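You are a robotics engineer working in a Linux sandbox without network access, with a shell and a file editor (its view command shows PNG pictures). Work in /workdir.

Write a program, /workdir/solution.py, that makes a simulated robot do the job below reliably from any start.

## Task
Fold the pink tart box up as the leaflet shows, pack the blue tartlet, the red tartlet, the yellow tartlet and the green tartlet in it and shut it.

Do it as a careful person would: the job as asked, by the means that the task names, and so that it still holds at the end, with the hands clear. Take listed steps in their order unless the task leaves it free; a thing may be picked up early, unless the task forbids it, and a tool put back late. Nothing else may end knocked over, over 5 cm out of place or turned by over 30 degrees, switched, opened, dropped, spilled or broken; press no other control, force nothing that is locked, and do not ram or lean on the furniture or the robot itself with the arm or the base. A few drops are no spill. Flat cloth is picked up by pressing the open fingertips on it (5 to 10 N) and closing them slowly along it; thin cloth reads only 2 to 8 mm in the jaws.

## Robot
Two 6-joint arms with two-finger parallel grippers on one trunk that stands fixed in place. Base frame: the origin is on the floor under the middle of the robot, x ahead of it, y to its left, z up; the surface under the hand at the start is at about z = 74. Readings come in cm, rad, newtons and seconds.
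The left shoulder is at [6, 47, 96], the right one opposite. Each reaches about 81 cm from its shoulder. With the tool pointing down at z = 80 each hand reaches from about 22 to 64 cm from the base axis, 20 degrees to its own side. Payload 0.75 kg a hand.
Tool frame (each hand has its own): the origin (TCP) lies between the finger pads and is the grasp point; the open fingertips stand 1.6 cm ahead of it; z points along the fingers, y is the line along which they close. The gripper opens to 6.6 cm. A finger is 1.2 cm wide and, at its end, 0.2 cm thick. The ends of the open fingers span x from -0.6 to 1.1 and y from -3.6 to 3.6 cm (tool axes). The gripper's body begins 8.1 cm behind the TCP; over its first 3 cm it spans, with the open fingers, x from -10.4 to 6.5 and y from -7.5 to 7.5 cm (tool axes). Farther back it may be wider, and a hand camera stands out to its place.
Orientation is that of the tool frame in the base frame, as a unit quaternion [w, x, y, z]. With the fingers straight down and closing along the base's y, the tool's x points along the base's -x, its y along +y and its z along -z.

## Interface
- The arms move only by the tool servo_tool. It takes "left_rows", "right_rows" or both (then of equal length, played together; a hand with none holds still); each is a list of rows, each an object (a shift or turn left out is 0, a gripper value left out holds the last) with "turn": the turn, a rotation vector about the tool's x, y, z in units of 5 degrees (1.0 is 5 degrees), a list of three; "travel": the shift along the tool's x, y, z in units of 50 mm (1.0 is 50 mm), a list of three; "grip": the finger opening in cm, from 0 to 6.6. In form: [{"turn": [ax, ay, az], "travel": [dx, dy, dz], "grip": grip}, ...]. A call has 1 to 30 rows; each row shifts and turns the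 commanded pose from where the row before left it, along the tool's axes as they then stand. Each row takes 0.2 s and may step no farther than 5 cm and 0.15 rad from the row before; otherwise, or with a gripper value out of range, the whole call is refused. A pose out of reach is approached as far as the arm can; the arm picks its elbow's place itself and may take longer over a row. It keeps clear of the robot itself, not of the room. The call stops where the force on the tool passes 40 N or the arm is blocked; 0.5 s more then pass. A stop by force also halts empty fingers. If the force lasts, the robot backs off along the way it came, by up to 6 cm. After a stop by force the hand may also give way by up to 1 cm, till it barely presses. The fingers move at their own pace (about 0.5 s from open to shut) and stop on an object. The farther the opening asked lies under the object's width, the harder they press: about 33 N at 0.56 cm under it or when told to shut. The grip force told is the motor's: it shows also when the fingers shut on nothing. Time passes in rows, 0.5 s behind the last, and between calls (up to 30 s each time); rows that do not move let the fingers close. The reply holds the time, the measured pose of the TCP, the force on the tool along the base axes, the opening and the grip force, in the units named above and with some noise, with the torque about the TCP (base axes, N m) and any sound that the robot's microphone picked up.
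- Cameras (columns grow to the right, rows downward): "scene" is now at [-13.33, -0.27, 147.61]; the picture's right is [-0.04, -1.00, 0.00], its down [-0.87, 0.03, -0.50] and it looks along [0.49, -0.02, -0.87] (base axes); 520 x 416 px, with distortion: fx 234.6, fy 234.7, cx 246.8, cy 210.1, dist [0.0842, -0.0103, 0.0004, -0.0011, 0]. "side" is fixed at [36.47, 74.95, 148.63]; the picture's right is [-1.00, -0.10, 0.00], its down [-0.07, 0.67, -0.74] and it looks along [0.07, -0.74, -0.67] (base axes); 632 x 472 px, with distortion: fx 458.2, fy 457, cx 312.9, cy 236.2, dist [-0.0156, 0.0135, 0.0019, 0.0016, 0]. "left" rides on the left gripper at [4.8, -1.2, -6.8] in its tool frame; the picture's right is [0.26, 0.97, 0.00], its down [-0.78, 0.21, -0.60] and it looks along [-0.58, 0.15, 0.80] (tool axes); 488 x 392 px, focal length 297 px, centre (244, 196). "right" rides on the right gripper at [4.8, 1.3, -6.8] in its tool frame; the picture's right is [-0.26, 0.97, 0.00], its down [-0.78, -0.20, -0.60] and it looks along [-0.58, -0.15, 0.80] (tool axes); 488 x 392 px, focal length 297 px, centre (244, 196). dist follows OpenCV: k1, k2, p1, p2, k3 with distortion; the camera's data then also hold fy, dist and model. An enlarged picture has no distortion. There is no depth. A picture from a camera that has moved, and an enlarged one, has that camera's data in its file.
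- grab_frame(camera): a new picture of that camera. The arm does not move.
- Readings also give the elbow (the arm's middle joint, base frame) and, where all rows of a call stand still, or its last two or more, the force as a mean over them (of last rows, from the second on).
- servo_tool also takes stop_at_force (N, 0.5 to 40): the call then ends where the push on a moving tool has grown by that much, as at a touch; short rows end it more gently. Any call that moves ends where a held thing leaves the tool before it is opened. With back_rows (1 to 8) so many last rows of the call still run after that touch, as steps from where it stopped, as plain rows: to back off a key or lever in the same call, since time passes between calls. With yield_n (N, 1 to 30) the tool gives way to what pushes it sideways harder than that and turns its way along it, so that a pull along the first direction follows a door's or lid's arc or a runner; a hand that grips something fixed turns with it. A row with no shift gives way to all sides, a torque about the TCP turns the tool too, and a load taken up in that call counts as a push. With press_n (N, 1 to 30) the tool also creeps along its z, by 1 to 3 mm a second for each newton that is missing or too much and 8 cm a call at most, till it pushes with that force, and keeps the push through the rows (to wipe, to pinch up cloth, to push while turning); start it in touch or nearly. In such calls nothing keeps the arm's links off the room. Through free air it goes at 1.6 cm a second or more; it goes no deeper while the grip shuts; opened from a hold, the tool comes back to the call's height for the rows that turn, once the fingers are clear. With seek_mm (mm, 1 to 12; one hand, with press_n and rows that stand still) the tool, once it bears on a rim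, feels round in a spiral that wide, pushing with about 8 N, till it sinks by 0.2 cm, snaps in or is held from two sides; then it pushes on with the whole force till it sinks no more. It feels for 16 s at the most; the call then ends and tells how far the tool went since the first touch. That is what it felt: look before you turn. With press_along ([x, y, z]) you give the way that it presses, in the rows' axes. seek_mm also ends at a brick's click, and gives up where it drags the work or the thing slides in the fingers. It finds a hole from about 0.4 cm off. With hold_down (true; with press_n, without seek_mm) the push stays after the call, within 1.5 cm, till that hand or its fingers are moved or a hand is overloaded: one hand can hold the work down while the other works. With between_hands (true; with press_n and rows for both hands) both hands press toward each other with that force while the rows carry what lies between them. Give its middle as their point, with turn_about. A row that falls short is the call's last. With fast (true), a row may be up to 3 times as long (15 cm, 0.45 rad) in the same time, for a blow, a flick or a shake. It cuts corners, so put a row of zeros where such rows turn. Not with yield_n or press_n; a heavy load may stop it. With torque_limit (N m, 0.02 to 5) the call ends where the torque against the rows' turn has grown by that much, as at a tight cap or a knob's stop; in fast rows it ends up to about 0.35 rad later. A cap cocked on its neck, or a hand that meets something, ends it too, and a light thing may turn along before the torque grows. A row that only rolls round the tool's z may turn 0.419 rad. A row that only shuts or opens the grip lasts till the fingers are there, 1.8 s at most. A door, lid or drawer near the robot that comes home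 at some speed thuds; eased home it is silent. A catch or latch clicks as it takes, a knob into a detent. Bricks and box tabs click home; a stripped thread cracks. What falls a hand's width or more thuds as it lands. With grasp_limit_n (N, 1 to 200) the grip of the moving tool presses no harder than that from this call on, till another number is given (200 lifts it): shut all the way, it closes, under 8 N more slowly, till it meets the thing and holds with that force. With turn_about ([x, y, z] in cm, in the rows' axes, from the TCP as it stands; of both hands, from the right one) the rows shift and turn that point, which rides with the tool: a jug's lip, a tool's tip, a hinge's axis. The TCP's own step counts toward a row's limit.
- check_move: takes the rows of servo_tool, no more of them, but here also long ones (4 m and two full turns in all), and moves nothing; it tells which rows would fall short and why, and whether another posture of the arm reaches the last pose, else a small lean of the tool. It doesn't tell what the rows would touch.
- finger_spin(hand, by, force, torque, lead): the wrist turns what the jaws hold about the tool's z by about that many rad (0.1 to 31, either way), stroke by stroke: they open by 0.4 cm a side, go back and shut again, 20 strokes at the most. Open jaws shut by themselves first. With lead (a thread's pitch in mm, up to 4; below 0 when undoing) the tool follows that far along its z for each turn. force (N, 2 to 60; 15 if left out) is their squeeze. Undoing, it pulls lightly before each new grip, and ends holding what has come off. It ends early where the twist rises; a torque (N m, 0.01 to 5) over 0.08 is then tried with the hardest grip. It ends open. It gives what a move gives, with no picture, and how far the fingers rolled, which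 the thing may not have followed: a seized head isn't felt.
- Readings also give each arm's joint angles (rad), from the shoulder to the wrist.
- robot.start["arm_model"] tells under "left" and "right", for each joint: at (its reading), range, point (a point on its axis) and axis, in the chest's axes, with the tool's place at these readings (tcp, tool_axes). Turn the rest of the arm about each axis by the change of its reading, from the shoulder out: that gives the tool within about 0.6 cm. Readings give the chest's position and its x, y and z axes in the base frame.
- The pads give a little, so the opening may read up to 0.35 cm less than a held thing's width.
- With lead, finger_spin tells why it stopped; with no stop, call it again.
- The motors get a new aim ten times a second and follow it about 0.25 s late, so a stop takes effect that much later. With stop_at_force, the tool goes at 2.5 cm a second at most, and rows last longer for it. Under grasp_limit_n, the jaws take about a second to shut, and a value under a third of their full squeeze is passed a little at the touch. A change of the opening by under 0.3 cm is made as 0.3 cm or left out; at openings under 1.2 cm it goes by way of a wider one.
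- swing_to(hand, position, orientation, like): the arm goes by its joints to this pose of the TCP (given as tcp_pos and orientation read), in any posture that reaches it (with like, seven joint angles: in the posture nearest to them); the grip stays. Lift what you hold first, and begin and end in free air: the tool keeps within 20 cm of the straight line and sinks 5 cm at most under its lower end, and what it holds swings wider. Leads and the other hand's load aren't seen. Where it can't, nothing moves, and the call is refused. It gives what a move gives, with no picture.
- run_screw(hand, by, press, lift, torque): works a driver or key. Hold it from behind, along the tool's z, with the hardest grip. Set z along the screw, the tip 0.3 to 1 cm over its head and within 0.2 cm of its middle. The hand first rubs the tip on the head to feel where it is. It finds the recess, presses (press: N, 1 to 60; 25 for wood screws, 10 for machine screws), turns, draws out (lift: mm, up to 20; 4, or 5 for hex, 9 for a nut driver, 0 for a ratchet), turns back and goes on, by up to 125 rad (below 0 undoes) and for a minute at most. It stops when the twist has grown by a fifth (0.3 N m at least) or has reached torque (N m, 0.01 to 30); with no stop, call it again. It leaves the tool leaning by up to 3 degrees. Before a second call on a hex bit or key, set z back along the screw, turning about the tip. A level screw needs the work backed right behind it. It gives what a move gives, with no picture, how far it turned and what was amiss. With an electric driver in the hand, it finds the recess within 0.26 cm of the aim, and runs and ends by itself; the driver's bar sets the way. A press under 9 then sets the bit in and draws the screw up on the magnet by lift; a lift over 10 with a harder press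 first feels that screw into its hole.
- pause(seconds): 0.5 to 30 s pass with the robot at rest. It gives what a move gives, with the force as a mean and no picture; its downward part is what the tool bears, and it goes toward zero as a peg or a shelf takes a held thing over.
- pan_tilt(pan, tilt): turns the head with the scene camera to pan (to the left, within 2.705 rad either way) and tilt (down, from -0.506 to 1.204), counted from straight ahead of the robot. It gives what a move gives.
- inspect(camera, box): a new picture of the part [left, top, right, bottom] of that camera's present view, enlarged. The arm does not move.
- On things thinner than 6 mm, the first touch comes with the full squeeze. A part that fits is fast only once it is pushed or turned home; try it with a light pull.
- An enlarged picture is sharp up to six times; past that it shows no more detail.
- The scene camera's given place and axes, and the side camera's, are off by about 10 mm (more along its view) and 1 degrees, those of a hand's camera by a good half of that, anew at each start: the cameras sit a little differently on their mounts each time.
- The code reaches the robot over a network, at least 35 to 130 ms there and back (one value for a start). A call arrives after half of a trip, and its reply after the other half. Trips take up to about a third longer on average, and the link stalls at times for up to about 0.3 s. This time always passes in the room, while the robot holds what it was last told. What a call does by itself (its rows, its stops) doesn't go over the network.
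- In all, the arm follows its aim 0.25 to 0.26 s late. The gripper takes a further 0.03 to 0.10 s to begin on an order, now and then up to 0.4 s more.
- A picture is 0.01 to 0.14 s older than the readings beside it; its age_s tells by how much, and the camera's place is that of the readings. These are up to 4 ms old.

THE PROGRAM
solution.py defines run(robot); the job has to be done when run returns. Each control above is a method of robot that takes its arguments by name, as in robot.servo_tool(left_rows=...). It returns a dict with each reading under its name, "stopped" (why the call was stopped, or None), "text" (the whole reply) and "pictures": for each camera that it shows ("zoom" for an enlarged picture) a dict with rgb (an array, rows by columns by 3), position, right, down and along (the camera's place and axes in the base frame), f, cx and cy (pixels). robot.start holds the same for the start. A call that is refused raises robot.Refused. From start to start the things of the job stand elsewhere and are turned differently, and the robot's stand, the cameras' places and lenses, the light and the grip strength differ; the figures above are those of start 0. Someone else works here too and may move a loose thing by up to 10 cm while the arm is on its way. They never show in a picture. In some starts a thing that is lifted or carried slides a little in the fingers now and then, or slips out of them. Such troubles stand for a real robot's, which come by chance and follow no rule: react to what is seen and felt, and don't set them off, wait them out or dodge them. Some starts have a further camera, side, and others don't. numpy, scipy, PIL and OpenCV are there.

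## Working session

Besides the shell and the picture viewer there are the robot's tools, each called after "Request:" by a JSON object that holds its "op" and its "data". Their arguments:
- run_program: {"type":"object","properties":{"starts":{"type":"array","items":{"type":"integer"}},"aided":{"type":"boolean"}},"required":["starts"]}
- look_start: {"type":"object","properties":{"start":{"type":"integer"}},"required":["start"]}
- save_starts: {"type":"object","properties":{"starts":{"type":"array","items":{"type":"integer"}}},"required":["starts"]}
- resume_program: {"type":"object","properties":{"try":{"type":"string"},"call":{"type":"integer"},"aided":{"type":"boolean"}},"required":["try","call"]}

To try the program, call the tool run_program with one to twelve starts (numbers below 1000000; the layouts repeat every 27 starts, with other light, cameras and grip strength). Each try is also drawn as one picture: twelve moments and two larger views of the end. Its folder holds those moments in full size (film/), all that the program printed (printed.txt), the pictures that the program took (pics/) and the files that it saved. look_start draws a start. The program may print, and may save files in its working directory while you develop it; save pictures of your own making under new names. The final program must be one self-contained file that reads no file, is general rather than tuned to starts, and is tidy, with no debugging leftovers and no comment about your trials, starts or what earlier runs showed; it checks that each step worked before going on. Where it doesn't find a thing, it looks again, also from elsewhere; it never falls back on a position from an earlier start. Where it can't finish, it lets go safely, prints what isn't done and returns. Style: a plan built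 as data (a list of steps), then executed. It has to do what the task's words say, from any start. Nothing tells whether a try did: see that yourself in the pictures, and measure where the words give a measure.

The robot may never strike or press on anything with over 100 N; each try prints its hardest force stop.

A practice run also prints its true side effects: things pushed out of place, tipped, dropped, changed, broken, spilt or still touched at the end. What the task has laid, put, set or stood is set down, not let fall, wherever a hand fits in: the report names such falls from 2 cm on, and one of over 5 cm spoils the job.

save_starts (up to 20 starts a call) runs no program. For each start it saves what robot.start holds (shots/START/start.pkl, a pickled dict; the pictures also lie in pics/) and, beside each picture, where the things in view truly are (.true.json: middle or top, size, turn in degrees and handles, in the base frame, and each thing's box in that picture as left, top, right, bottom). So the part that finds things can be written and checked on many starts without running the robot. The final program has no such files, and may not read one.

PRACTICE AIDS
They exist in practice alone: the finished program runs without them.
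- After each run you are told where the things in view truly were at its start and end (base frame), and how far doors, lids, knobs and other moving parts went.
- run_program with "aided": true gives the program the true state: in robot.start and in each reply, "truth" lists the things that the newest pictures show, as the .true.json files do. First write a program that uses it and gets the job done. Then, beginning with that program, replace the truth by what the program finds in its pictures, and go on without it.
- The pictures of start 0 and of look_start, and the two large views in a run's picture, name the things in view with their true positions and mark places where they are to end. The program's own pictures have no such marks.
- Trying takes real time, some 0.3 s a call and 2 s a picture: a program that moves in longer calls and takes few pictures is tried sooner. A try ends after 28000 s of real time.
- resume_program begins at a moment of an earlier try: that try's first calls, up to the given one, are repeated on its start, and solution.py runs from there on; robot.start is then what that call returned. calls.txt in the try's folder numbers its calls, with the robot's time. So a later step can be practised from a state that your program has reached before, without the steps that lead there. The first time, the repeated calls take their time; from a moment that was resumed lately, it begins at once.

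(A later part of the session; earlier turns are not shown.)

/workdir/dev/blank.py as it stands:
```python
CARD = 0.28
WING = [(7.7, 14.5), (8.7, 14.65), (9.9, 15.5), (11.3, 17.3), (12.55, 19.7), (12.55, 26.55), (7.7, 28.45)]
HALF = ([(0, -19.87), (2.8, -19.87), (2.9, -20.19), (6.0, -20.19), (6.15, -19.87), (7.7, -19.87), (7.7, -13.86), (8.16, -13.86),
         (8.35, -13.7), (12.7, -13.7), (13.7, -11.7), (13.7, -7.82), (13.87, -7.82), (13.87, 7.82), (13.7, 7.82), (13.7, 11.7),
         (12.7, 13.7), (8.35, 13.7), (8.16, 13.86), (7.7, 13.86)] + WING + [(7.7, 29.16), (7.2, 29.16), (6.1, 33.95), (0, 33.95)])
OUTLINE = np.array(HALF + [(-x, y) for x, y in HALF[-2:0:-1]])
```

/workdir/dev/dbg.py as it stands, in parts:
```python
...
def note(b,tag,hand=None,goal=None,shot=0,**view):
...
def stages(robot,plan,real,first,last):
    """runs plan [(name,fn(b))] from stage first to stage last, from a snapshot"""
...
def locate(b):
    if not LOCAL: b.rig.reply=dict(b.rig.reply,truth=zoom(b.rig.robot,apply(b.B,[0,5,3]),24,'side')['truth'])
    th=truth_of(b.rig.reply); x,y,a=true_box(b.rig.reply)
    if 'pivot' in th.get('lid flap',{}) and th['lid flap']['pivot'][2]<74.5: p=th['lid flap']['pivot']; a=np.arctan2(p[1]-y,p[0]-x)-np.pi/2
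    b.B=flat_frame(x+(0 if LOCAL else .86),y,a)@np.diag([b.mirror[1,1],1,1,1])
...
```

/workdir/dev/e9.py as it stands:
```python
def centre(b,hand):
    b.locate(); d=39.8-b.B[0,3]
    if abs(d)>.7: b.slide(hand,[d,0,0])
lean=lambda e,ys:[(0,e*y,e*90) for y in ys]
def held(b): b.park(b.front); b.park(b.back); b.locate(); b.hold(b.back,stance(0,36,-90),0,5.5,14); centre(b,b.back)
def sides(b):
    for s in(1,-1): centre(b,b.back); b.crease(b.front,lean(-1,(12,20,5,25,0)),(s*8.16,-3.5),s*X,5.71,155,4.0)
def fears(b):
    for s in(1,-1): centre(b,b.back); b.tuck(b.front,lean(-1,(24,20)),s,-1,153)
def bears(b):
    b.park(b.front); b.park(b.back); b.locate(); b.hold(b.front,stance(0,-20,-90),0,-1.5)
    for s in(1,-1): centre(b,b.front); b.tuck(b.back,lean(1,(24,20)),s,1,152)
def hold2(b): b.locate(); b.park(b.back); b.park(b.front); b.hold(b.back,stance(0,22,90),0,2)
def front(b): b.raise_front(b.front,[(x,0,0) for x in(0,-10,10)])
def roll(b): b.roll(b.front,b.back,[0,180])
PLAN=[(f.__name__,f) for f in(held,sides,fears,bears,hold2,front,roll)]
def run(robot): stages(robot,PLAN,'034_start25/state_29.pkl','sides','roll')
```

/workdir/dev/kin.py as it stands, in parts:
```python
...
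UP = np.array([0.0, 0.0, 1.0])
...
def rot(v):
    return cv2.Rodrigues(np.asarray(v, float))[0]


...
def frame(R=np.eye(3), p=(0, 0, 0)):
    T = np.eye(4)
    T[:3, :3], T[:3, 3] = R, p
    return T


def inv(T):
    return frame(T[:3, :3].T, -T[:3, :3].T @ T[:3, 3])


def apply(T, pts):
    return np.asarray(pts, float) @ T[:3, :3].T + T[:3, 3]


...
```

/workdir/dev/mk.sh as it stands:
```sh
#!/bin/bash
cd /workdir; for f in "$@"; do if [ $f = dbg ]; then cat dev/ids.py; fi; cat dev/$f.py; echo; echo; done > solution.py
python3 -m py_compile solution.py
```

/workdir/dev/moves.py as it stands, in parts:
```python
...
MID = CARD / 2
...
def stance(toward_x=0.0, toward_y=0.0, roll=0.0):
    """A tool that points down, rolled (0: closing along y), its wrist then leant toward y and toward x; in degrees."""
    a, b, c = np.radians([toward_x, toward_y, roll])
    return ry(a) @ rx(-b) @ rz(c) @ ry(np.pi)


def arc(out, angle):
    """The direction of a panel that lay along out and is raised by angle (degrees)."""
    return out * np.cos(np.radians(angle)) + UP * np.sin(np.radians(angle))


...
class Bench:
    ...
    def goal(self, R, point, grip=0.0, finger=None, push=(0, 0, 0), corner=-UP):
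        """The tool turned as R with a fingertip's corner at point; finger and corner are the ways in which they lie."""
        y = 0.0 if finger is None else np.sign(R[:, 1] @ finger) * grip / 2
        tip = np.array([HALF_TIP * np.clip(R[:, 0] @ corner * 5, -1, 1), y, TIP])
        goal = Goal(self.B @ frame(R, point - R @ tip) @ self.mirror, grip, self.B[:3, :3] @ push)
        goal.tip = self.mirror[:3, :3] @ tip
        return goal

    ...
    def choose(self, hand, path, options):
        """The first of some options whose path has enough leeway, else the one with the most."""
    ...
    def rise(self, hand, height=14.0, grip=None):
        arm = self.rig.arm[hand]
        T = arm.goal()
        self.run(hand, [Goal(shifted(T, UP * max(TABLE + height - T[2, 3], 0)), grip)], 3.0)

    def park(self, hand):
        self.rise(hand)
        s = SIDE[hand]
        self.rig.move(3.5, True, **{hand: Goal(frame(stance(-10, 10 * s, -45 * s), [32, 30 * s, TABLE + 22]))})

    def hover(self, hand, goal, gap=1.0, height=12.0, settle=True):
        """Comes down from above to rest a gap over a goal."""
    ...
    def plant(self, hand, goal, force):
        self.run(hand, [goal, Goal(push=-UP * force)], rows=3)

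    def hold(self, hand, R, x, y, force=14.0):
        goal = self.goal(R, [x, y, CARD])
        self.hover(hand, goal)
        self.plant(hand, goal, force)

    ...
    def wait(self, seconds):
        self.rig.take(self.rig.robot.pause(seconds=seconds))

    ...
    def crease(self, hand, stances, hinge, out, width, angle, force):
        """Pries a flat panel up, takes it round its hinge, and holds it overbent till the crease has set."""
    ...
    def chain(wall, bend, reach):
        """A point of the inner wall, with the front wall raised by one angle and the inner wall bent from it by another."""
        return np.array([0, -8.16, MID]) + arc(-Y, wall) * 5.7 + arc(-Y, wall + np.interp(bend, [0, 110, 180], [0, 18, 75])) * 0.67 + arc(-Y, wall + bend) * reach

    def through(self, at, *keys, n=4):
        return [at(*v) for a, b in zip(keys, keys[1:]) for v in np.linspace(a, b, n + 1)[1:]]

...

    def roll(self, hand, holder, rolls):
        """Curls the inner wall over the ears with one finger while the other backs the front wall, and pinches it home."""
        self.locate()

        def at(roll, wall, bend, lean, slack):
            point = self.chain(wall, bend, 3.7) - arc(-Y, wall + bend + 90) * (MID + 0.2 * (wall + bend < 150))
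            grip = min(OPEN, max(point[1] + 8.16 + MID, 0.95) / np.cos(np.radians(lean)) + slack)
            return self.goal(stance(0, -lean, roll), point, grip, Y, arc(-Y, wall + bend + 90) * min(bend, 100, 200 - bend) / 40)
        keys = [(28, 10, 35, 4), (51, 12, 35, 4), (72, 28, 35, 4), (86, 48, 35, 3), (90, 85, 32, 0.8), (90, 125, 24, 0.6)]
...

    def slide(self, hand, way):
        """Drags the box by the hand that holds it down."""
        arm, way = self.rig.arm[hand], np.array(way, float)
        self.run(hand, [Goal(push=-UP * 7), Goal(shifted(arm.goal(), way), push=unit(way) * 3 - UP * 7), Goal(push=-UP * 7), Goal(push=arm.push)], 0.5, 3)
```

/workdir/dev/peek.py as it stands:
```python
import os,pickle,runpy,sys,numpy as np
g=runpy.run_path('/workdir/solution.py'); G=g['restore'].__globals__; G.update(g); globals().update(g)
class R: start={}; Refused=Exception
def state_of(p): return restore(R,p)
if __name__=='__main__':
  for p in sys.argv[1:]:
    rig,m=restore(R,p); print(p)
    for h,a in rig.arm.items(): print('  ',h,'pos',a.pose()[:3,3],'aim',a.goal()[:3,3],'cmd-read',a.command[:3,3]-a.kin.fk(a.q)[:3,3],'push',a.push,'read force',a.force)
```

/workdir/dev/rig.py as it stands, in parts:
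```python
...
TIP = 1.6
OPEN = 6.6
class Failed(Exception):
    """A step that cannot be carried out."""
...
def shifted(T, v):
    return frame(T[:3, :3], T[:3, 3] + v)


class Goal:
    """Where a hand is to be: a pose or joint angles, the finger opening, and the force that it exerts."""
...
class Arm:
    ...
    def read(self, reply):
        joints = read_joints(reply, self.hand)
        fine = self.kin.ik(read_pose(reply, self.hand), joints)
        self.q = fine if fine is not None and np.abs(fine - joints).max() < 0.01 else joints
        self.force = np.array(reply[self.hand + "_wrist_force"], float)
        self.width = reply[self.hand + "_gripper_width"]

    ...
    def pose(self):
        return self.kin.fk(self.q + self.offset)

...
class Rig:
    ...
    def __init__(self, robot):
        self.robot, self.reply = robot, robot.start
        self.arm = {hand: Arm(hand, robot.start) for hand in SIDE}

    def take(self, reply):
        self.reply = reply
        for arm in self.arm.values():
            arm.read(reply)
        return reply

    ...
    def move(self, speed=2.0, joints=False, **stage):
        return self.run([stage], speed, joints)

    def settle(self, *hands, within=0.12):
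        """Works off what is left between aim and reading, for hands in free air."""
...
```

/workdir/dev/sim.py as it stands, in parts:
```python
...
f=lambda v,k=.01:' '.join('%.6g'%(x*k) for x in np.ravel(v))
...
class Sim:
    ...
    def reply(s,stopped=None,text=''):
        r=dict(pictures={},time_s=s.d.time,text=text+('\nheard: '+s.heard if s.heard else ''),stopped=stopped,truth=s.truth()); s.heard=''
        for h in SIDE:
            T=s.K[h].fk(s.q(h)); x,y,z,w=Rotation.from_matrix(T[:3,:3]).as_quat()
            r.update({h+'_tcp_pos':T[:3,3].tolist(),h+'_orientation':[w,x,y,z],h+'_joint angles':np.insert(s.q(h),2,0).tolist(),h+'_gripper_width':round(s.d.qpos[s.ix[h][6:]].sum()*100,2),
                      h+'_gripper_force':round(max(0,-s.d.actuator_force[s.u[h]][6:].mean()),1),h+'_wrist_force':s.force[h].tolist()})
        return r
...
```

```bash
cd /workdir; cat dev/sim.py; cat dev/stub.py | head -60
```

```text
"""my own MuJoCo stand-in for robot and box, built from measurements: for checking choreography offline"""
import sys,os,pickle,json,runpy,glob,numpy as np,cv2,mujoco
sys.path.insert(0,'/workdir/dev')
from kin import *
exec(open('/workdir/dev/blank.py').read())
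ENV=lambda k,d:float(os.environ.get(k,d))
def rect(x0,x1,y0,y1): return [(x0,y0),(x1,y0),(x1,y1),(x0,y1)]
PAN=[('box',None,(0,0),None,rect(-8.16,8.16,-8.16,8.16),0)]
for s,n in((-1,'left'),(1,'right')):
    PAN.append((n+' side','box',(s*8.16,0),(0,-s,0),rect(s*8.16,s*13.87,-7.82,7.82),15.6))
    for e,m in((-1,'front'),(1,'back')):
        PAN.append((f'{n} {m} ear',n+' side',(s*11,e*7.82),(e,0,0),[(s*x,e*y) for x,y in((8.35,7.82),(13.7,7.82),(13.7,11.7),(12.7,13.7),(8.35,13.7))],5.4))
PAN+=[('front wall','box',(0,-8.16),(-1,0,0),rect(-8.16,8.16,-13.86,-8.16),16.3),('wall top','front wall',(0,-13.86),(-1,0,0),rect(-7.7,7.7,-14.53,-13.86),66),
      ('inner wall','wall top',(0,-14.53),(-1,0,0),rect(-7.7,7.7,-19.87,-14.53),15.4),('back wall','box',(0,8.16),(1,0,0),rect(-8.16,8.16,8.16,13.86),16.3),
      ('lid','back wall',(0,13.86),(1,0,0),rect(-7.7,7.7,13.86,29.16),15.4),('lid flap','lid',(0,29.16),(1,0,0),[(-7.2,29.16),(7.2,29.16),(6.1,33.95),(-6.1,33.95)],14.4)]
for s,n in((-1,'left'),(1,'right')): PAN.append((n+' lid wing','lid',(s*7.7,21),(0,-s,0),[(s*x,y) for x,y in WING],14))
STIFF=np.array([43.0,200,210,78,37,10]); SLACK=np.array([.003,.017,.009,.004,.005,.003]); SAG=np.array([0,-.007,.001,0,-.003,0])
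COL={'blue':(.15,.25,.6),'red':(.7,.1,.1),'yellow':(.9,.7,.15),'green':(.4,.55,.15)}
f=lambda v,k=.01:' '.join('%.6g'%(x*k) for x in np.ravel(v))
def bx(n,lo,hi,x=''): lo,hi=np.array(lo,float),np.array(hi,float); return f'<geom name="{n}" type="box" pos="{f((lo+hi)/2)}" size="{f(abs(hi-lo)/2)}" {x}/>'
def build(box,tarts):
    asset=body=act=eq=''; K=ENV('K',.011)
    for h in SIDE:
        s=-SIDE[h]; c='contype="%d" conaffinity="%d"'%((2,5) if s<0 else (4,3)); g=c+' rgba="%s 1" mass="0"'%('.17 .17 .17' if ENV('SYN',0) else '.3 .3 .42' if s<0 else '.3 .4 .3')
        J=lambda i,ax:f'<joint name="{h}{i}" axis="{ax}" damping="{STIFF[i]*.13}" armature="{STIFF[i]*.001}" frictionloss="{STIFF[i]*SLACK[i]}" solimpfriction=".9999 .9999 .001" solreffriction=".004 1"/><inertial pos="0 0 .05" mass=".3" diaginertia=".002 .002 .002"/>'
        el=ry(Kinematics.BEND)@[0,0,Kinematics.UPPER]; fing=''
        for k,n in((1,'p'),(-1,'m')):
            v=[(a*x,k*y,z) for x,y0,y1,z in((.55,0,.2,1.6),(2.3,.52,2.7,-3.8),(2.7,.63,2.7,-5),(2.7,.85,2.7,-7.3)) for y in(y0,y1) for a in(-1,1)]
            asset+=f'<mesh name="{h}{n}" vertex="{f(v)}"/>'
            fing+=f'<body name="{h}{n}" gravcomp="1"><joint name="{h}{n}" type="slide" axis="0 {k} 0" damping="120" armature=".3" frictionloss="1"/><inertial pos="0 0 0" mass=".08" diaginertia="1e-4 1e-4 1e-4"/><geom name="{h[0].upper()}f{n}" type="mesh" mesh="{h}{n}" {g} priority="1" friction="{ENV("MUF",.9)}"/></body>'
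        H=h[0].upper()
        body+=f'''<body pos="{f([6,-47*s,96])}" gravcomp="1">{J(0,f"0 0 {s}")}<body gravcomp="1">{J(1,"0 1 0")}<geom name="{H}upper" type="capsule" size=".035" fromto="0 0 0 {f(el)}" {g}/>
        <body pos="{f(el)}" gravcomp="1">{J(2,"0 1 0")}<geom name="{H}fore" type="capsule" size=".033" fromto="0 0 0 0 0 .3" {g}/><body pos="0 0 .3" gravcomp="1">{J(3,f"0 0 {s}")}<body gravcomp="1">{J(4,"0 1 0")}
        <geom name="{H}wrist" type="capsule" size=".035" fromto="0 0 0 0 0 .04" {g}/><body name="{h}" pos="0 0 {Kinematics.HAND/100}" gravcomp="1">{J(5,f"0 0 {s}")}
        {bx(H+"rail",(-2.4,-7.6,-9.5),(2.4,7.6,-7.3),g)}{bx(H+"body",(-3.5,-3.5,-15),(3,3.5,-9.5),g)}{bx(H+"mount",(-13,-2.5,-15),(0,2.5,-10.3),g)}{bx(H+"cam",(3.5,s*1.2-1.4,-9.3),(6.5,s*1.2+1.4,-6.8),g+' group="4"')}
        {fing}</body></body></body></body></body></body>'''
        for i in range(6): act+=f'<position joint="{h}{i}" kp="{STIFF[i]}"/>'
        for n in'pm': act+=f'<position joint="{h}{n}" kp="9000" forcerange="-33 33"/>'
        eq+=f'<joint joint1="{h}p" joint2="{h}m" solref=".003 1" solimp=".999 .999 .001"/>'
    def panel(p,at):
        nonlocal asset
        n,_,o,ax,poly,L=p; P=np.array(poly)-o; x=f'rgba=".82 .52 .5 1" density="160" friction="{ENV("MUC",.45)}"'
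        if len(P)==4 and n!='lid flap': geom=bx(n,[*P.min(0),-CARD/2],[*P.max(0),CARD/2],x)
        else: asset+=f'<mesh name="{n}" vertex="{f([(a,b,z) for a,b in P for z in(-CARD/2,CARD/2)])}"/>'; geom=f'<geom name="{n}" type="mesh" mesh="{n}" {x}/>'
        kids=''.join(panel(q,o) for q in PAN if q[1]==n)
        if ax is None: return f'<body name="box" pos="{f([box[0],box[1],74+CARD/2])}" euler="0 0 {box[2]}"><freejoint name="box"/>{geom}{kids}</body>'
        return f'<body name="{n}" pos="{f([o[0]-at[0],o[1]-at[1],0])}"><joint name="{n}" axis="{f(ax,1)}" stiffness="{K*L}" damping="{K*L*.04}" armature="2e-5"/>{geom}{kids}</body>'
    body+=panel(PAN[0],(0,0))
    for n,p in tarts.items(): body+=f'<body name="{n}" pos="{f([p[0],p[1],75.45])}"><freejoint name="{n}"/><geom name="{n}" type="cylinder" size=".027 .0145" mass=".04" rgba="{f(COL[n.split()[0]],1)} 1"/></body>'
    ex=''.join(f'<exclude body1="{a} {e} ear" body2="{b}"/>' for a in('left','right') for e in('front','back') for b in ['box']+([e+' wall'] if ENV('NOEW',0) else []))
    return f'''<mujoco><compiler angle="radian"/><option timestep=".001" integrator="implicitfast" cone="elliptic" impratio="10"><flag multiccd="enable"/></option>
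    <default><geom solref=".003 1" solimp=".99 .999 .0005" friction=".45"/></default><asset>{asset}</asset><worldbody><geom name="table" type="plane" pos="0 0 .74" size="2 2 .1" rgba=".56 .5 .43 1" friction="{ENV("MUT",.45)}"/>
    {bx("platform",(0,-60,60),(19.3,60,82),'contype="0" conaffinity="0" group="5"')}{body}</worldbody><actuator>{act}</actuator><equality>{eq}</equality><contact>{ex}</contact></mujoco>'''
class Refused(Exception): pass
class Sim:
    Refused=Refused; local=True
    def __init__(s,n,seed=0):
        s.rng=np.random.default_rng(seed+n*1000); st=pickle.load(open(f'/workdir/shots/{n}/start.pkl','rb')); th={}
        for p in glob.glob(f'/workdir/shots/{n}/pics/*.true.json'):
            for t in json.load(open(p))['things']: th[t['name']]=t
        b=th['pink tart box']; box=[*b['centre'][:2],np.radians(b['yaw'])]
        if 'BOX' in os.environ: box=eval(os.environ['BOX'])
        s.tarts={k:t['centre'] for k,t in th.items() if k.endswith('tartlet') and 'centre' in t and 'goal' not in k}
        s.m=m=mujoco.MjModel.from_xml_string(build(box,s.tarts)); s.d=d=mujoco.MjData(m); s.K={h:Kinematics(h) for h in SIDE}
        s.ix={h:np.array([m.joint(f'{h}{i}').qposadr[0] for i in(0,1,2,3,4,5,'p','m')]) for h in SIDE}; s.u={'left':slice(0,8),'right':slice(8,16)}
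        s.hinge=np.array([m.joint(p[0]).qposadr[0] for p in PAN[1:]]); s.names=[p[0] for p in PAN[1:]]
        s.off={h:s.rng.normal(size=6)*ENV('ERR',0)*np.array([.002,.0015,.0015,.004,.004,.008]) for h in SIDE}
        s.cmd={h:read_pose(st,h) for h in SIDE}; s.aim={h:s.K[h].ik(s.cmd[h],read_joints(st,h)) for h in SIDE}; s.g={h:6.6 for h in SIDE}
        for h in SIDE: d.qpos[s.ix[h]]=np.r_[s.aim[h]+s.off[h],.033,.033]
        s.cam={h:inv(s.cmd[h])@frame(np.c_[tuple(st['pictures'][h][k] for k in('right','down','along'))],st['pictures'][h]['position']) for h in SIDE}
        s.st=st; s.n=s.pics=0; s.locked=False; s.seen={}; s.near={}; s.heard=''; s.frames=[]; s.limit={h:33 for h in SIDE}
        s.gn=[m.geom(i).name for i in range(m.ngeom)]; s.hg={h:[i for i,x in enumerate(s.gn) if x[0]==h[0].upper()] for h in SIDE}
        s.go(.1); s.start=dict(st,**s.reply()); s.start['pictures']=st['pictures']
        if ENV('SYN',0): s.start['pictures']={c:s.grab_frame(c)['pictures'][c] for c in('scene','left','right')}
    def go(s,t,to=None,grip=None):
        m,d=s.m,s.d; n=max(1,round(t/.02)); a0,g0=dict(s.aim),dict(s.g); F=np.zeros(6)
        for i in range(1,n+1):
            for h in SIDE:
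                if to and h in to: s.aim[h]=a0[h]+(to[h]-a0[h])*i/n; s.g[h]=g0[h]+(grip[h]-g0[h])*i/n
                d.ctrl[s.u[h]]=np.r_[s.aim[h]+s.off[h]-SAG,s.g[h]/200,s.g[h]/200]; m.actuator_forcerange[s.u[h]][6:]=(-s.limit[h],33)
            mujoco.mj_step(m,d,20)
            a=d.qpos[s.hinge]; r=m.qpos_spring[s.hinge]
            if not s.locked: pass
            m.qpos_spring[s.hinge]=r+np.maximum(.66*(a-.21)-r,0)*.02/3
            A=dict(zip(s.names,np.degrees(a)))
            if not s.locked and A['front wall']>80 and A['front wall']+A['wall top']+A['inner wall']>264:
                s.locked=True; s.heard='a click'
                for k in('front wall','wall top','inner wall'): j=m.joint(k); j.stiffness[0]=8; m.dof_damping[j.dofadr[0]]=.05; m.qpos_spring[j.qposadr[0]]=np.pi/2
            if i%5==0:
                now={}; tot={h:np.zeros(3) for h in SIDE}
                for k in range(d.ncon):
                    c=d.contact[k]; a,b=sorted((s.gn[c.geom1],s.gn[c.geom2]))
                    if a[0] in'LR' or 'table' not in(a,b):
                        mujoco.mj_contactForce(m,d,k,F); now[a,b]=now.get((a,b),0)+F[0]
                        for h in SIDE: tot[h]+=c.frame.reshape(3,3).T@F[:3]*((c.geom2 in s.hg[h])-(c.geom1 in s.hg[h]))
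                for k,v in now.items(): s.seen[k]=max(s.seen.get(k,0),v)
                s.force=tot
                if max(np.linalg.norm(v) for v in tot.values())>35: return True
        for a in s.hg['left']+s.hg['right']:
            for b in (s.hg['right'] if a in s.hg['left'] else [])+([1,0] if s.gn[a][1:] not in('upper','fore') else []):
                if b==0 and s.gn[a][1]=='f': continue
                x=mujoco.mj_geomDistance(m,d,a,b,.02,None)*100
                if x<(1.5 if b>1 else .5): k=s.gn[a],s.gn[b]; s.near[k]=min(s.near.get(k,9),x)
    def contacts(s):
        ab=lambda n:''.join(w[0] for w in n.split()) if ' ' in n and 'tartlet' not in n else n.split()[0]
        t=' '.join('%s-%s:%.0f'%(ab(a),ab(b),v) for (a,b),v in s.seen.items() if v>.5)+''.join(' !%s~%s:%.1f'%(a,b,v) for (a,b),v in s.near.items()); s.seen={}; s.near={}; return t
    def truth(s):
        d=s.d; out=[]
        for n in['box']+list(s.tarts):
            b=d.body(n); R=b.xmat.reshape(3,3); out.append(dict(name='pink tart box' if n=='box' else n,centre=(b.xpos*100).round(1).tolist(),yaw=round(float(np.degrees(np.arctan2(R[1,0],R[0,0]))),1),tilt=round(float(np.degrees(np.arccos(min(1,R[2,2])))))))
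        return out+[dict(name='pink tart box '+n,now=float(np.degrees(a))) for n,a in zip(s.names,d.qpos[s.hinge])]
    def q(s,h): return s.d.qpos[s.ix[h][:6]]-s.off[h]
    def reply(s,stopped=None,text=''):
        r=dict(pictures={},time_s=s.d.time,text=text+('\nheard: '+s.heard if s.heard else ''),stopped=stopped,truth=s.truth()); s.heard=''
        for h in SIDE:
            T=s.K[h].fk(s.q(h)); x,y,z,w=Rotation.from_matrix(T[:3,:3]).as_quat()
            r.update({h+'_tcp_pos':T[:3,3].tolist(),h+'_orientation':[w,x,y,z],h+'_joint angles':np.insert(s.q(h),2,0).tolist(),h+'_gripper_width':round(s.d.qpos[s.ix[h][6:]].sum()*100,2),
                      h+'_gripper_force':round(max(0,-s.d.actuator_force[s.u[h]][6:].mean()),1),h+'_wrist_force':s.force[h].tolist()})
        return r
    def servo_tool(s,grasp_limit_n=None,**kw):
        s.n+=1; rows={h:kw[h+'_rows'] for h in SIDE if kw.get(h+'_rows')}; L={len(r) for r in rows.values()}; assert len(L)==1 and max(L)<=30
        if grasp_limit_n:
            for h in rows: s.limit[h]=min(33,grasp_limit_n)
        for i in range(max(L)):
            to,grip={},{}
            for h,r in rows.items():
                t=np.array(r[i].get('travel',[0,0,0]))*5; a=np.radians(np.array(r[i].get('turn',[0,0,0]))*5)
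                if np.linalg.norm(t)>5 or np.linalg.norm(a)>.15: raise Refused(f'row too long {t} {a}')
                s.cmd[h]=s.cmd[h]@frame(rot(a),t); to[h]=s.K[h].ik(s.cmd[h],s.aim[h]); grip[h]=r[i].get('grip',s.g[h])
            why='out of reach' if any(v is None for v in to.values()) else 'force' if s.go(.2,to,grip) else None
            if why:
                for h in SIDE: s.aim[h]=s.q(h); s.cmd[h]=s.K[h].fk(s.aim[h])
                s.go(.6); return s.reply(why,'STOP '+why)
        s.go(.6); return s.reply()
    def pause(s,seconds): s.n+=1; s.go(seconds); return s.reply()
    def render(s,C,fo,cx,cy,W,H):
        from scipy.spatial import ConvexHull
        m,d=s.m,s.d
        if not hasattr(s,'hull'):
            s.hull={}; c=np.array([[a,b,e] for a in(-1,1) for b in(-1,1) for e in(-1,1)]); t=np.arange(16)*np.pi/8
            for i in range(2,m.ngeom):
                z=m.geom_size[i]; k=m.geom_type[i]; j=m.geom_dataid[i]
                v=c*z if k==6 else m.mesh_vert[m.mesh_vertadr[j]:][:m.mesh_vertnum[j]] if k==7 else np.array([[z[0]*np.cos(a),z[0]*np.sin(a),e*z[1]] for a in t for e in(-1,1)])
                s.hull[i]=(v*100,np.unique(ConvexHull(v*100.).equations.round(4),axis=0))
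        v,u=np.mgrid[:H,:W]; D=np.stack([(u-cx)/fo,(v-cy)/fo,u*0+1.],-1).astype('f4'); dz=D@C[2,:3]
        dep=np.where(dz<0,(74-C[2,3])/np.minimum(dz,-1e-6),1e9); gid=np.where(dz<0,0,-1); sh=np.ones((H,W)); light=C[:3,:3].T@unit([.35,.25,.9])
        for i,(V,E) in s.hull.items():
            T=inv(C)@frame(d.geom_xmat[i].reshape(3,3),d.geom_xpos[i]*100); P=apply(T,V)
            if P[:,2].max()<.1 or (m.geom_group[i]==4 and P[:,2].min()<1): continue
            uv=P[:,:2]/np.maximum(P[:,2:],.1)*fo+[cx,cy]; a=np.clip(uv.min(0),0,[W,H]).astype(int); b=np.clip(uv.max(0)+2,0,[W,H]).astype(int); w=np.s_[a[1]:b[1],a[0]:b[0]]
            if (b<=a).any(): continue
            N=E[:,:3]@T[:3,:3].T; den=D[w]@N.T; t=(N@T[:3,3]-E[:,3])/np.where(abs(den)<1e-9,1e-9,den); tin=np.where(den<0,t,-1e9); t0=tin.max(-1)
            hit=(t0<np.where(den>=0,t,1e9).min(-1))&(t0>0)&(t0<dep[w]); dep[w][hit]=t0[hit]; gid[w][hit]=i; sh[w][hit]=(.55+.45*abs(N@light))[tin.argmax(-1)[hit]]
        img=m.geom_rgba[gid,:3]*sh[...,None]*255; img[gid<0]=150
        return img.astype('u1'),gid
    def shot(s,tag='',at=(0,0,3),az=200,el=30,half=17):
        b=s.d.body('box'); P=b.xpos*100+b.xmat.reshape(3,3)@at; az,el=np.radians([az,el]); z=-np.array([np.cos(az)*np.cos(el),np.sin(az)*np.cos(el),np.sin(el)]); x=unit(np.cross(z,UP))
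        img,g=s.render(frame(np.c_[x,np.cross(z,x),z],P-z*90),190*90/half,190,150,380,300); img[(g!=np.roll(g,1,0))|(g!=np.roll(g,1,1))]//=2
        s.frames.append(cv2.putText(img,tag,(4,14),0,.5,(255,255,0),1))
    def view(s,camera):
        p=dict(s.st['pictures'][camera]); p.pop('dist',None)
        if camera in SIDE:
            C=s.K[camera].fk(s.q(camera))@s.cam[camera]; p.update(position=C[:3,3],right=C[:3,0],down=C[:3,1],along=C[:3,2]); C=s.K[camera].fk(s.q(camera)+s.off[camera])@s.cam[camera]
        else: C=frame(np.c_[p['right'],p['down'],p['along']],p['position'])
        return p,C
    def grab_frame(s,camera):
        s.n+=1; s.pics+=1; p,C=s.view(camera); H,W=p['rgb'].shape[:2]; s.go(.1)
        if ENV('SYN',0): p['rgb']=s.render(C,p['f'],p['cx'],p['cy'],W,H)[0]
        return {'pictures':{camera:p},'truth':s.truth(),'text':''}
    def inspect(s,camera,box):
        s.n+=1; s.pics+=1; p,C=s.view(camera); H,W=p['rgb'].shape[:2]; k=min(W/(box[2]-box[0]),H/(box[3]-box[1])); s.go(.1)
        p.update(f=p['f']*k,cx=(p['cx']-box[0])*k,cy=(p['cy']-box[1])*k)
        if ENV('SYN',0): p['rgb']=s.render(C,p['f'],p['cx'],p['cy'],W,H)[0]
        return {'pictures':{'zoom':p},'truth':s.truth(),'text':''}
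    def dump(s): return [x.copy() for x in(s.d.qpos,s.d.qvel,s.m.qpos_spring,s.m.jnt_stiffness,s.m.dof_damping)],s.cmd,s.aim,s.g,s.locked,s.limit,s.d.time
    def load(s,x):
        (s.d.qpos[:],s.d.qvel[:],s.m.qpos_spring[:],k,c),s.cmd,s.aim,s.g,s.locked,s.limit,s.d.time=x
        if s.locked: s.m.jnt_stiffness[k>5]=k[k>5]; s.m.dof_damping[:]=np.maximum(c,s.m.dof_damping)
    def sheet(s,cols=4):
        if s.frames:
            F=s.frames[-12:]; cols=min(cols,len(F)); F+=[F[0]*0]*(-len(F)%cols); cv2.imwrite('/workdir/pics/t.png',np.vstack([np.hstack(F[i:i+cols]) for i in range(0,len(F),cols)])[...,::-1])
if __name__=='__main__':
    import time; n=int(sys.argv[1]); seed=int(sys.argv[2]) if sys.argv[2:] else 0
    w=f'/tmp/sim{n}_{seed}'; os.makedirs(w,exist_ok=True); os.chdir(w); open('log.txt','w'); t=time.time(); r=Sim(n,seed); os.environ['LOCAL']='1'
    try: runpy.run_path('/workdir/solution.py')['run'](r)
    finally: r.sheet(); print(open('log.txt').read(),end=''); print('== sim',n,'time',round(r.d.time),'calls',r.n,'pics',r.pics,'real',round(time.time()-t))
"""kinematic stand-in for the robot: catches crashes and unreachable poses before a real run"""
import sys,pickle,json,runpy,copy,glob,numpy as np,cv2
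sys.path.insert(0,'/workdir/dev')
from kin import *
exec(open('/workdir/dev/blank.py').read())
class Refused(Exception): pass
class Stub:
    Refused=Refused
    def __init__(s,n):
        s.start=pickle.load(open(f'/workdir/shots/{n}/start.pkl','rb')); th={}
        for f in glob.glob(f'/workdir/shots/{n}/pics/*.true.json'):
            for t in json.load(open(f))['things']: th[t['name']]=t
        s.start['truth']=list(th.values()); b=th['pink tart box']; s.B=frame(rz(np.radians(b['yaw'])),b['centre'][:2]+[74])
        s.K={h:Kinematics(h) for h in SIDE}; s.cmd={h:read_pose(s.start,h) for h in SIDE}; s.q={h:s.K[h].ik(s.cmd[h],read_joints(s.start,h)) for h in SIDE}
        s.g={h:6.6 for h in SIDE}; s.t=0; s.n=0; s.pics=0
        s.cam={h:inv(s.cmd[h])@frame(np.c_[tuple(s.start['pictures'][h][k] for k in('right','down','along'))],s.start['pictures'][h]['position']) for h in SIDE}
    def reply(s):
        r={k:v for k,v in s.start.items() if k!='arm_model'}; r['pictures']={}; r['time_s']=s.t; r['text']=''
        for h in SIDE:
            T=s.K[h].fk(s.q[h]); x,y,z,w=Rotation.from_matrix(T[:3,:3]).as_quat()
            r[h+'_tcp_pos']=T[:3,3].tolist(); r[h+'_orientation']=[w,x,y,z]; r[h+'_joint angles']=np.insert(s.q[h],2,0).tolist(); r[h+'_gripper_width']=s.g[h]
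        return r
    def servo_tool(s,**kw):
        s.n+=1; L=set()
        for h in SIDE:
            rows=kw.get(h+'_rows')
            if not rows: continue
            assert 1<=len(rows)<=30; L.add(len(rows))
            for row in rows:
                t=np.array(row.get('travel',[0,0,0]))*5; a=np.radians(np.array(row.get('turn',[0,0,0]))*5)
                assert np.linalg.norm(t)<=5 and np.linalg.norm(a)<=.15,(t,a)
                s.cmd[h]=s.cmd[h]@frame(rot(a),t); q=s.K[h].ik(s.cmd[h],s.q[h]); assert q is not None
                e=q-s.q[h]-[0,-.004,0,0,-.003,0]; d=np.array([0.003,0.016,0.008,0.004,0.005,0.003]); s.q[h]=s.q[h]+e-np.clip(e,-d,d); s.g[h]=row.get('grip',s.g[h])
        assert len(L)==1; s.t+=.6+.2*L.pop()
        return s.reply()
    def pause(s,seconds): s.t+=seconds; return s.reply()
    def check_move(s,**kw): return {"text":""}
    def pan_tilt(s,pan,tilt): return s.reply()
    def grab_frame(s,camera):
        s.pics+=1; p=dict(s.start['pictures'][camera])
        if camera in SIDE:
            C=s.K[camera].fk(s.q[camera])@s.cam[camera]; p.update(position=C[:3,3],right=C[:3,0],down=C[:3,1],along=C[:3,2])
            v,u=np.mgrid[:392,:488]; d=np.stack([(u-p['cx'])/p['f'],(v-p['cy'])/p['f'],u*0+1],-1)@(inv(s.B)@C)[:3,:3].T; o=(inv(s.B)@C)[:3,3]
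            P=o+d*((CARD-o[2])/np.minimum(d[...,2],-1e-3))[...,None]
            tex=np.full((1600,800,3),(130,115,100),'u1'); cv2.fillPoly(tex,[np.round((OUTLINE+[20,40])*20).astype(int)],(200,125,125),cv2.LINE_AA)
            p['rgb']=cv2.remap(tex,((P[...,0]+20)*20).astype('f4'),((P[...,1]+40)*20).astype('f4'),cv2.INTER_LINEAR,borderValue=(130,115,100))
        return {'pictures':{camera:p},'truth':s.start['truth'],'text':''}
    def inspect(s,camera,box):
        s.pics+=1; return {'pictures':{'zoom':dict(s.start['pictures'][camera])},'truth':s.start['truth'],'text':''}
if __name__=='__main__':
    import os; os.makedirs('/tmp/stub',exist_ok=True); os.chdir('/tmp/stub')
    for n in sys.argv[1:]:
        r=Stub(int(n)); runpy.run_path('/workdir/solution.py')['run'](r); print('== stub',n,'time',round(r.t),'calls',r.n,'pics',r.pics)
```

```bash
cd /workdir; sed -i "s/^if __name__=='__main__':/if sys.argv[0].endswith('peek.py'):/" dev/peek.py; python3 dev/peek.py 034_start25/state_29.pkl 037_start25/state_79.pkl 037_start25/state_170.pkl 037_start25/state_190.pkl 037_start25/state_207.pkl 038_start25/state_231.pkl; cat runs/038_start25/log.txt; cat runs/038_start25/calls.txt | tail -30 | cut -c1-200; ls runs/038_start25/pics runs/038_start25/film
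```

```text
034_start25/state_29.pkl
   left pos [39.42  0.4  75.99] aim [38.76  0.05 75.84] cmd-read [-1.74  1.14 -3.72] push [  0.   0. -14.] read force [-1.7  4.1 21.2]
   right pos [ 31.71 -30.2   96.29] aim [ 32. -30.  96.] cmd-read [-0.03 -0.03  0.13] push [0. 0. 0.] read force [ 2.2  1.1 -0.9]
037_start25/state_79.pkl
   left pos [40.34  0.47 75.99] aim [39.54  0.05 75.84] cmd-read [-1.91  1.07 -3.78] push [  0.   0. -14.] read force [ 1.9  2.6 22.2]
   right pos [34.93 -9.8  87.82] aim [34.99 -9.63 88.  ] cmd-read [0.15 0.37 1.3 ] push [0. 0. 0.] read force [-0.5 -1.5 -4.9]
037_start25/state_170.pkl
   left pos [39.17 -3.29 75.72] aim [39.31 -3.42 75.93] cmd-read [-1.12  1.53 -3.58] push [  0.   0. -14.] read force [-0.9  0.1 16.8]
   right pos [ 31.92 -30.09  96.29] aim [ 32. -30.  96.] cmd-read [-0.06 -0.09  0.11] push [0. 0. 0.] read force [ 3.2  1.4 -0.6]
037_start25/state_190.pkl
   left pos [39.23 -3.08 75.72] aim [39.31 -3.42 75.93] cmd-read [-1.18  1.33 -3.59] push [  0.   0. -14.] read force [-1.1  2.2 21.4]
   right pos [ 40.38 -19.57  88.23] aim [ 40.32 -19.57  88.15] cmd-read [0.32 0.03 1.2 ] push [0. 0. 0.] read force [-1.1 -0.2 -5.3]
037_start25/state_207.pkl
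   left pos [31.82 30.21 96.67] aim [32. 30. 96.] cmd-read [ 0.1  -0.04  0.17] push [0. 0. 0.] read force [ 2.1 -1.4 -0.7]
   right pos [ 40.37 -13.79  78.12] aim [ 39.91 -13.4   77.7 ] cmd-read [-2.01 -1.41 -4.05] push [  0.   0. -22.] read force [ 4.3  0.7 39.9]
038_start25/state_231.pkl
   left pos [ 34.09 -13.12  81.07] aim [ 33.14 -13.95  81.62] cmd-read [-1.36  2.54 -6.69] push [  0.   0. -24.] read force [-1.2  4.1 28.7]
   right pos [ 41.3  -13.02  79.92] aim [ 39.91 -13.4   77.7 ] cmd-read [-1.57 -0.81 -2.94] push [0. 0. 0.] read force [ 1.7  0.1 -3.3]
(np.float64(-0.56), (-40, 20, -90), array([ 3.1,  1.1, 11.3, 19.4, -0.6,  3. ,  7.1]))
(np.float64(-0.65), (-40, 20, 0), array([ 3.1,  1.2, 11.2,  8.9, -0.7,  3.5,  7.7]))
(np.float64(-0.65), (-40, 20, 45), array([ 3. ,  1.2, 11.2,  3.5, -0.7,  3.1,  7.3]))
(np.float64(-0.69), (-40, 40, 0), array([ 1. ,  2.1,  7.8,  4.5, -0.7,  2.9,  5.8]))
(np.float64(-0.7), (-40, 30, 0), array([ 1.9,  1.7, 10.2,  7.5, -0.7,  3.3,  5.6]))
#215 hover at -5.9,-7.6,7.35 e 0.1,0.1,1.0 g0.00/24 | bw=-2 box=39.9,-5.5,4 t3 
#217 press 6 at -5.9,-7.7,6.45 e 0.1,-0.0,0.1 g0.00/23 | bw=2 box=40.5,-5.5,4 t10 
#219 press 12 at -5.9,-7.7,6.44 e 0.1,0.0,0.1 g0.00/23 | box=40.5,-5.5,4 t11 
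#221 press 18 at -5.9,-7.7,6.44 e 0.1,0.0,0.1 g0.00/23 | iw=119 
#223 press 24 at -5.9,-7.6,6.43 e 0.1,0.1,0.1 g0.00/23 | bw=3 
#225 grip 0.6 at -5.9,-7.5,6.27 e 0.1,0.2,-0.1 g0.00/24 | iw=103 wt=78 box=40.5,-5.4,4 t12 
   #226 servo_tool ['heard: click, click']
#227 grip 0.9 at -5.9,-7.4,6.21 e 0.1,0.3,-0.1 g0.00/23 | iw=96 wt=84 box=40.5,-5.4,5 t12 
#229 grip 1.3 at -5.0,-6.9,5.81 e 1.0,0.8,-0.5 g0.00/23 | bw=0 iw=86 wt=94 box=40.5,-5.2,4 
#230 end at -5.0,-6.9,5.81 e 1.0,0.8,-0.5 g0.00/23 |  
#231 == test  |  
snapshot 231
202 419.1 s pause
203 422.7 s pause
204 426.3 s pause
205 426.4 s inspect
206 428.0 s servo_tool
207 428.6 s inspect
208 428.7 s inspect
209 430.0 s servo_tool
210 433.8 s servo_tool
211 435.4 s servo_tool
212 436.2 s servo_tool
213 437.0 s servo_tool
214 437.9 s servo_tool
215 438.0 s inspect
216 439.8 s servo_tool
217 442.4 s pause
218 443.6 s servo_tool
219 446.2 s pause
220 447.4 s servo_tool
221 450.0 s pause
222 451.2 s servo_tool
223 453.8 s pause
224 455.7 s servo_tool
225 458.3 s pause
226 460.2 s servo_tool
227 462.8 s pause
228 464.8 s servo_tool
229 467.4 s pause
230 467.5 s inspect
231 467.6 s inspect
runs/038_start25/film:
00_46s.png
01_68s.png
02_86s.png
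03_109s.png
04_132s.png
05_156s.png
06_196s.png
07_234s.png
08_283s.png
09_351s.png
10_413s.png
11_468s.png

runs/038_start25/pics:
251_zoom.json
251_zoom.png
252_zoom.json
252_zoom.png
260_zoom.json
260_zoom.png
276_zoom.json
276_zoom.png
277_zoom.json
277_zoom.png
```

View /workdir/start0/pics/000_scene.png

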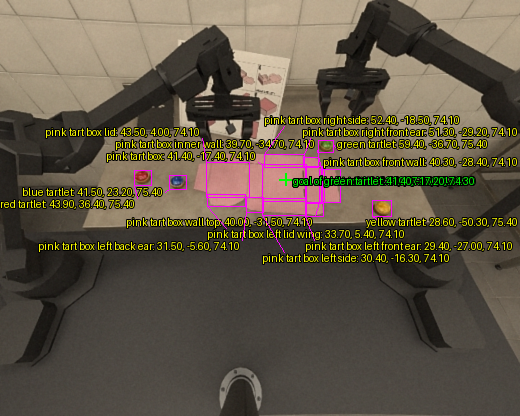

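```bash
cd /workdir; ls snap; python3 - <<'E'
import re
s=open('dev/moves.py').read()
a=s.index("    def roll(self"); b=s.index("    def slide(self")
new='''    def roll(self, hand, holder, x=3.5):
        """Curls the inner wall over the ears with one finger while the other backs the front wall, and pinches it."""
        self.locate()

        def at(wall, bend, lean, slack):
            point = self.chain(wall, bend, 3.7) - arc(-Y, wall + bend + 90) * (MID + 0.2 * (wall + bend < 150)) + X * x
            grip = min(OPEN, max(point[1] + 8.16 + MID, 0.95) / np.cos(np.radians(lean)) + slack)
            return self.goal(stance(0, -lean, 0), point, grip, Y, arc(-Y, wall + bend + 90) * min(bend, 100, 200 - bend) / 40)
        keys = [(28, 10, 35, 4), (51, 12, 35, 4), (72, 28, 35, 4), (86, 48, 35, 3), (90, 85, 32, 0.8), (90, 125, 24, 0.6)]
        self.choose(hand, lambda _: [at(*key) for key in keys], [0])
        first = at(*keys[0])
        self.run(hand, [Goal(shifted(first.at, UP * 6 - self.B[:3, 1] * 1), first.grip), first])
        note(self, "behind", hand, first, shot=1, az=180, el=10)
        self.run(hand, self.through(at, *keys[:4]), 0.8)
        note(self, "wall", hand, at(*keys[3]), shot=1, az=180, el=10)
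        self.run(hand, self.through(at, *keys[3:], n=6), 0.8)
        note(self, "over", hand, at(*keys[5]), shot=2, az=180, el=10)
        self.rise(holder)
        self.park(holder)
        self.run(hand, self.through(at, keys[5], (90, 150, 8, 0.6), (90, 165, 0, 0.3)), rows=2)
        note(self, "down", hand, at(90, 165, 0, 0.3))
        nip = self.goal(stance(), [x, -7.82, 2.3], 0, push=-UP * 5)
        self.run(hand, [nip], rows=10)
        note(self, "nip", hand, nip, shot=2, az=180, el=10)

    def latch(self, hand, pincher, stances):
        """Presses the rolled wall's top down while the pinch is eased, till the tabs click into their slots."""
        self.locate()
        y = apply(inv(self.B) @ self.rig.arm[pincher].pose(), [0, 0, TIP])[1] + 0.15

        def at(how, up=0.0):
            return self.goal(stance(*how), [-4.6, y, 6.3 + up], corner=np.zeros(3))
        how = self.choose(hand, lambda how: [at(how), at(how, 3)], stances)
        self.rig.move(3.5, True, **{hand: Goal(shifted(at(how).at @ frame(p=[0, 0, -8]), UP * 2), 0)})
        self.run(hand, [at(how, 1.0)])
        self.rig.settle(hand)
        note(self, "hover", hand, at(how, 1.0), shot=1, az=200, el=15)
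        self.rig.heard = ""
        for force in (20, 24, 28):
            self.plant(hand, at(how), force)
            note(self, "press", hand, at(how))
            for grip in (0.65, 0.95, 1.25):
                if "click" not in self.rig.heard:
                    self.run(pincher, [Goal(grip=grip)], rows=4)
                    self.wait(1)
                    note(self, "eased", hand, at(how))
            if "click" in self.rig.heard:
                break
            self.run(pincher, [Goal(grip=0)], rows=8)
        note(self, "latched", hand, at(how), shot=2, az=200, el=15)
        self.run(pincher, [Goal(grip=2.6, push=(0, 0, 0))], rows=3)
        self.run(hand, [at(how), at(how, 2.0)], rows=3)
        self.run(hand, [Goal(shifted(at(how).at @ frame(p=[0, 0, -8]), UP * 2))], 3.0)
        self.rise(pincher)
        self.park(hand)
        if "click" not in self.rig.heard:
            raise Failed("the tabs did not click home")

    @staticmethod
    def cover(wall, lid, along=15.3, flap=0.0, reach=0.0):
        """A point of the lid or its flap, with the back wall, the lid and the flap each raised by their angle."""
        return np.array([0, 8.16, MID]) + arc(Y, wall) * 5.7 + arc(Y, wall + lid) * along + arc(Y, wall + lid + flap) * reach

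    def raise_back(self, hand, flap, leans):
        """Takes the flap by its faces, stands the back wall and the lid up by it, and holds them till the crease has set."""
        self.locate()

        def at(lean, wall, grip=0.0, back=0.0):
            R = rot(X * np.radians(wall + flap - 90)) @ stance(lean, 0, 0)
            return self.goal(R, self.cover(wall, 0, 15.3, flap, 2.3) - R[:, 2] * back, grip, corner=np.zeros(3))
        lean, top = self.choose(hand, lambda o: [at(o[0], 0, 3, 5)] + [at(o[0], a) for a in np.linspace(0, o[1], 5)], leans)
        at = partial(at, lean)
        self.hover(hand, at(0, 3.0, 5.0), 0.0, settle=False)
        self.run(hand, [at(0, 3.0)])
        self.rig.settle(hand)
        self.run(hand, [at(0)], rows=5)
        note(self, "taken", hand, at(0), shot=2, az=180, el=10, at=(0, 18, 6), half=22)
        self.run(hand, [at(a) for a in np.linspace(0, top, 25)])
        self.wait(9)
        note(self, "stood", hand, at(top), shot=2, az=180, el=10, at=(0, 12, 10), half=22)
        self.run(hand, [at(a) for a in np.linspace(top, 35, 12)] + [at(35, 3.0)] * 3 + [at(35, 3.0, 6.0)])
        note(self, "free", hand, at(35, 3.0, 6.0), shot=2, az=180, el=10, at=(0, 18, 6), half=22)
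        self.park(hand)

    def shut(self, hand, stop):
        """Pushes the lid up from below and over, against a hand that stands before the front wall."""
        self.locate()
        foot = self.goal(stance(0, -28, -90), [0, -9.0, 0], OPEN, corner=-UP)
        self.hover(stop, foot)
        self.plant(stop, foot, 8)
        note(self, "stop", stop, foot)

        def at(wall, lid, along, lean, force=0.0):
            normal = arc(Y, wall + lid + 90)
            return self.goal(stance(0, lean, -90), self.cover(wall, lid, along) - normal * MID, push=normal * force, corner=normal)
        keys = [(9, 0, 19.5, 60), (9, 0, 12.5, 60), (45, 0, 12.5, 60), (75, 0, 11, 55), (88, 10, 7, 50, 1), (91, 40, 7, 45, 1.5), (91, 65, 7, 40, 1.5), (91, 90, 7, 35, 3)]
        self.choose(hand, lambda _: [at(*key) for key in keys], [0])
        keys = [(*key, 0)[:5] for key in keys]
        self.rig.move(3.5, True, **{hand: Goal(shifted(at(*keys[0]).at, UP * 8 + self.B[:3, 1] * 2), 0)})
        self.run(hand, [at(*keys[0]), at(*keys[1])])
        note(self, "under", hand, at(*keys[1]), shot=2, az=180, el=10, at=(0, 18, 6), half=22)
        for a, b in zip(keys[1:], keys[2:]):
            self.run(hand, self.through(at, a, b, n=10), 1.0)
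            note(self, "lid %d %d" % b[:2], hand, at(*b), shot=2, az=180, el=10, at=(0, 5, 8), half=20)
        self.run(hand, [at(91, 90, 7, 35, 12)], rows=5)
        self.wait(8)
        note(self, "pressed", hand, at(*keys[-1]), shot=2, az=180, el=10)
        self.run(hand, [at(*keys[-1][:4])], rows=3)
        self.rise(hand, 20)
        note(self, "released", shot=2, az=180, el=10)
        self.wait(8)
        self.park(stop)

'''
s=s[:a]+new+s[b:]
open('dev/moves.py','w').write(s)
s=open('dev/rig.py').read()
s=s.replace('''        self.robot, self.reply = robot, robot.start
''','''        self.robot, self.reply, self.heard = robot, robot.start, ""
''').replace('''        self.reply = reply
        for arm''','''        self.reply = reply
        self.heard = getattr(self, "heard", "") + " ".join(line for line in reply["text"].split("\\n") if line.startswith("heard"))
        for arm''')
open('dev/rig.py','w').write(s)
s=open('dev/e9.py').read()
a=s.index('def roll(b)')
s=s[:a]+'''def roll(b): b.roll(b.front,b.back)
def latch(b): b.latch(b.back,b.front,[(x,y,r) for x in(-15,-25,-35) for y in(20,30,40) for r in(-90,90,0,-45,45)])
def hold3(b):
    b.park(b.front); b.locate(); how=b.choose(b.front,lambda h:[b.goal(stance(*h),[0,15.3,CARD])],[(-10,-30,-90),(-15,-35,-90),(-20,-40,-90)]); b.hold(b.front,stance(*how),0,15.3)
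def wings(b):
    for s in(1,-1): b.crease(b.back,lean(1,(12,20,5,25,0)),(s*7.7,23.5),s*X,4.85,158,3.0)
def flap(b): b.crease(b.back,[(x,0,r) for r in(0,180) for x in(0,10,-10)],(0,29.16),Y,4.79,167,3.0)
def hold4(b): b.park(b.back); b.park(b.front); b.locate(); b.hold(b.front,stance(0,-20,-90),0,0)
def back(b): b.raise_back(b.back,100,[(l,t) for t in(85,80,75,70) for l in(-40,-45,-50,-55)])
def shut(b): b.park(b.front); b.shut(b.back,b.front)
PLAN=[(f.__name__,f) for f in(held,sides,fears,bears,hold2,front,roll,latch,hold3,wings,flap,hold4,back,shut)]
def run(robot): stages(robot,PLAN,'037_start25/state_190.pkl','roll','shut')
'''
open('dev/e9.py','w').write(s)
E
dev/mk.sh kin blank rig calib moves dbg e9; BOX="(39.5,-4,0)" K=0.005 NOEW=1 MUTE=insist,planted,pinched,pried,up,free,turned,again,nipped,choose,set,lifted,taken TO=front python3 dev/sim.py 25 | cut -c1-220
```

```text
bears.pkl
fears.pkl
front.pkl
held.pkl
hold2.pkl
roll.pkl
sides.pkl
#7 == held  | box=39.5,-4.0,-0 | Lfp-box:8 Lfm-box:8
#49 == sides  | ls=94 rs=94 | Lfp-box:12 Lfm-box:10 Rfp-table:12 Rfm-rs:12 Rfp-rs:9 Rfm-box:7 Rfm-table:14 Rfp-ls:14 Rfm-ls:19 Rfp-box:1 !Lmount~Rcam:0.6
#73 == fears  | lfe=92 ls=93 rfe=92 rs=93 | Lfp-box:12 Lfm-box:13 Rfp-rfe:1 Rfm-rfe:1 Rfm-lfe:2 Rfp-lfe:2 Rfm-ls:5
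#106 == bears  | lbe=90 lfe=91 rbe=91 box=39.4,-3.9,-0 | Lfp-box:9 Lfm-box:9 Rfp-box:13 Rfm-box:12 Lfm-rbe:1 Lfp-rbe:2 Lfp-lbe:1 Lfm-lbe:1 Lfp-ls:2
#113 == hold2  | box=39.4,-4.0,-0 | Rfp-box:9 Rfm-box:7 Lfp-box:7 Lfm-box:8
#127 == front  | fw=41 iw=32 | Lfp-box:12 Lfm-box:12 Rfm-table:20 Rfp-iw:16 Rfm-iw:22 Rfp-fw:4
== sim 25 time 303 calls 127 pics 0 real 57
```

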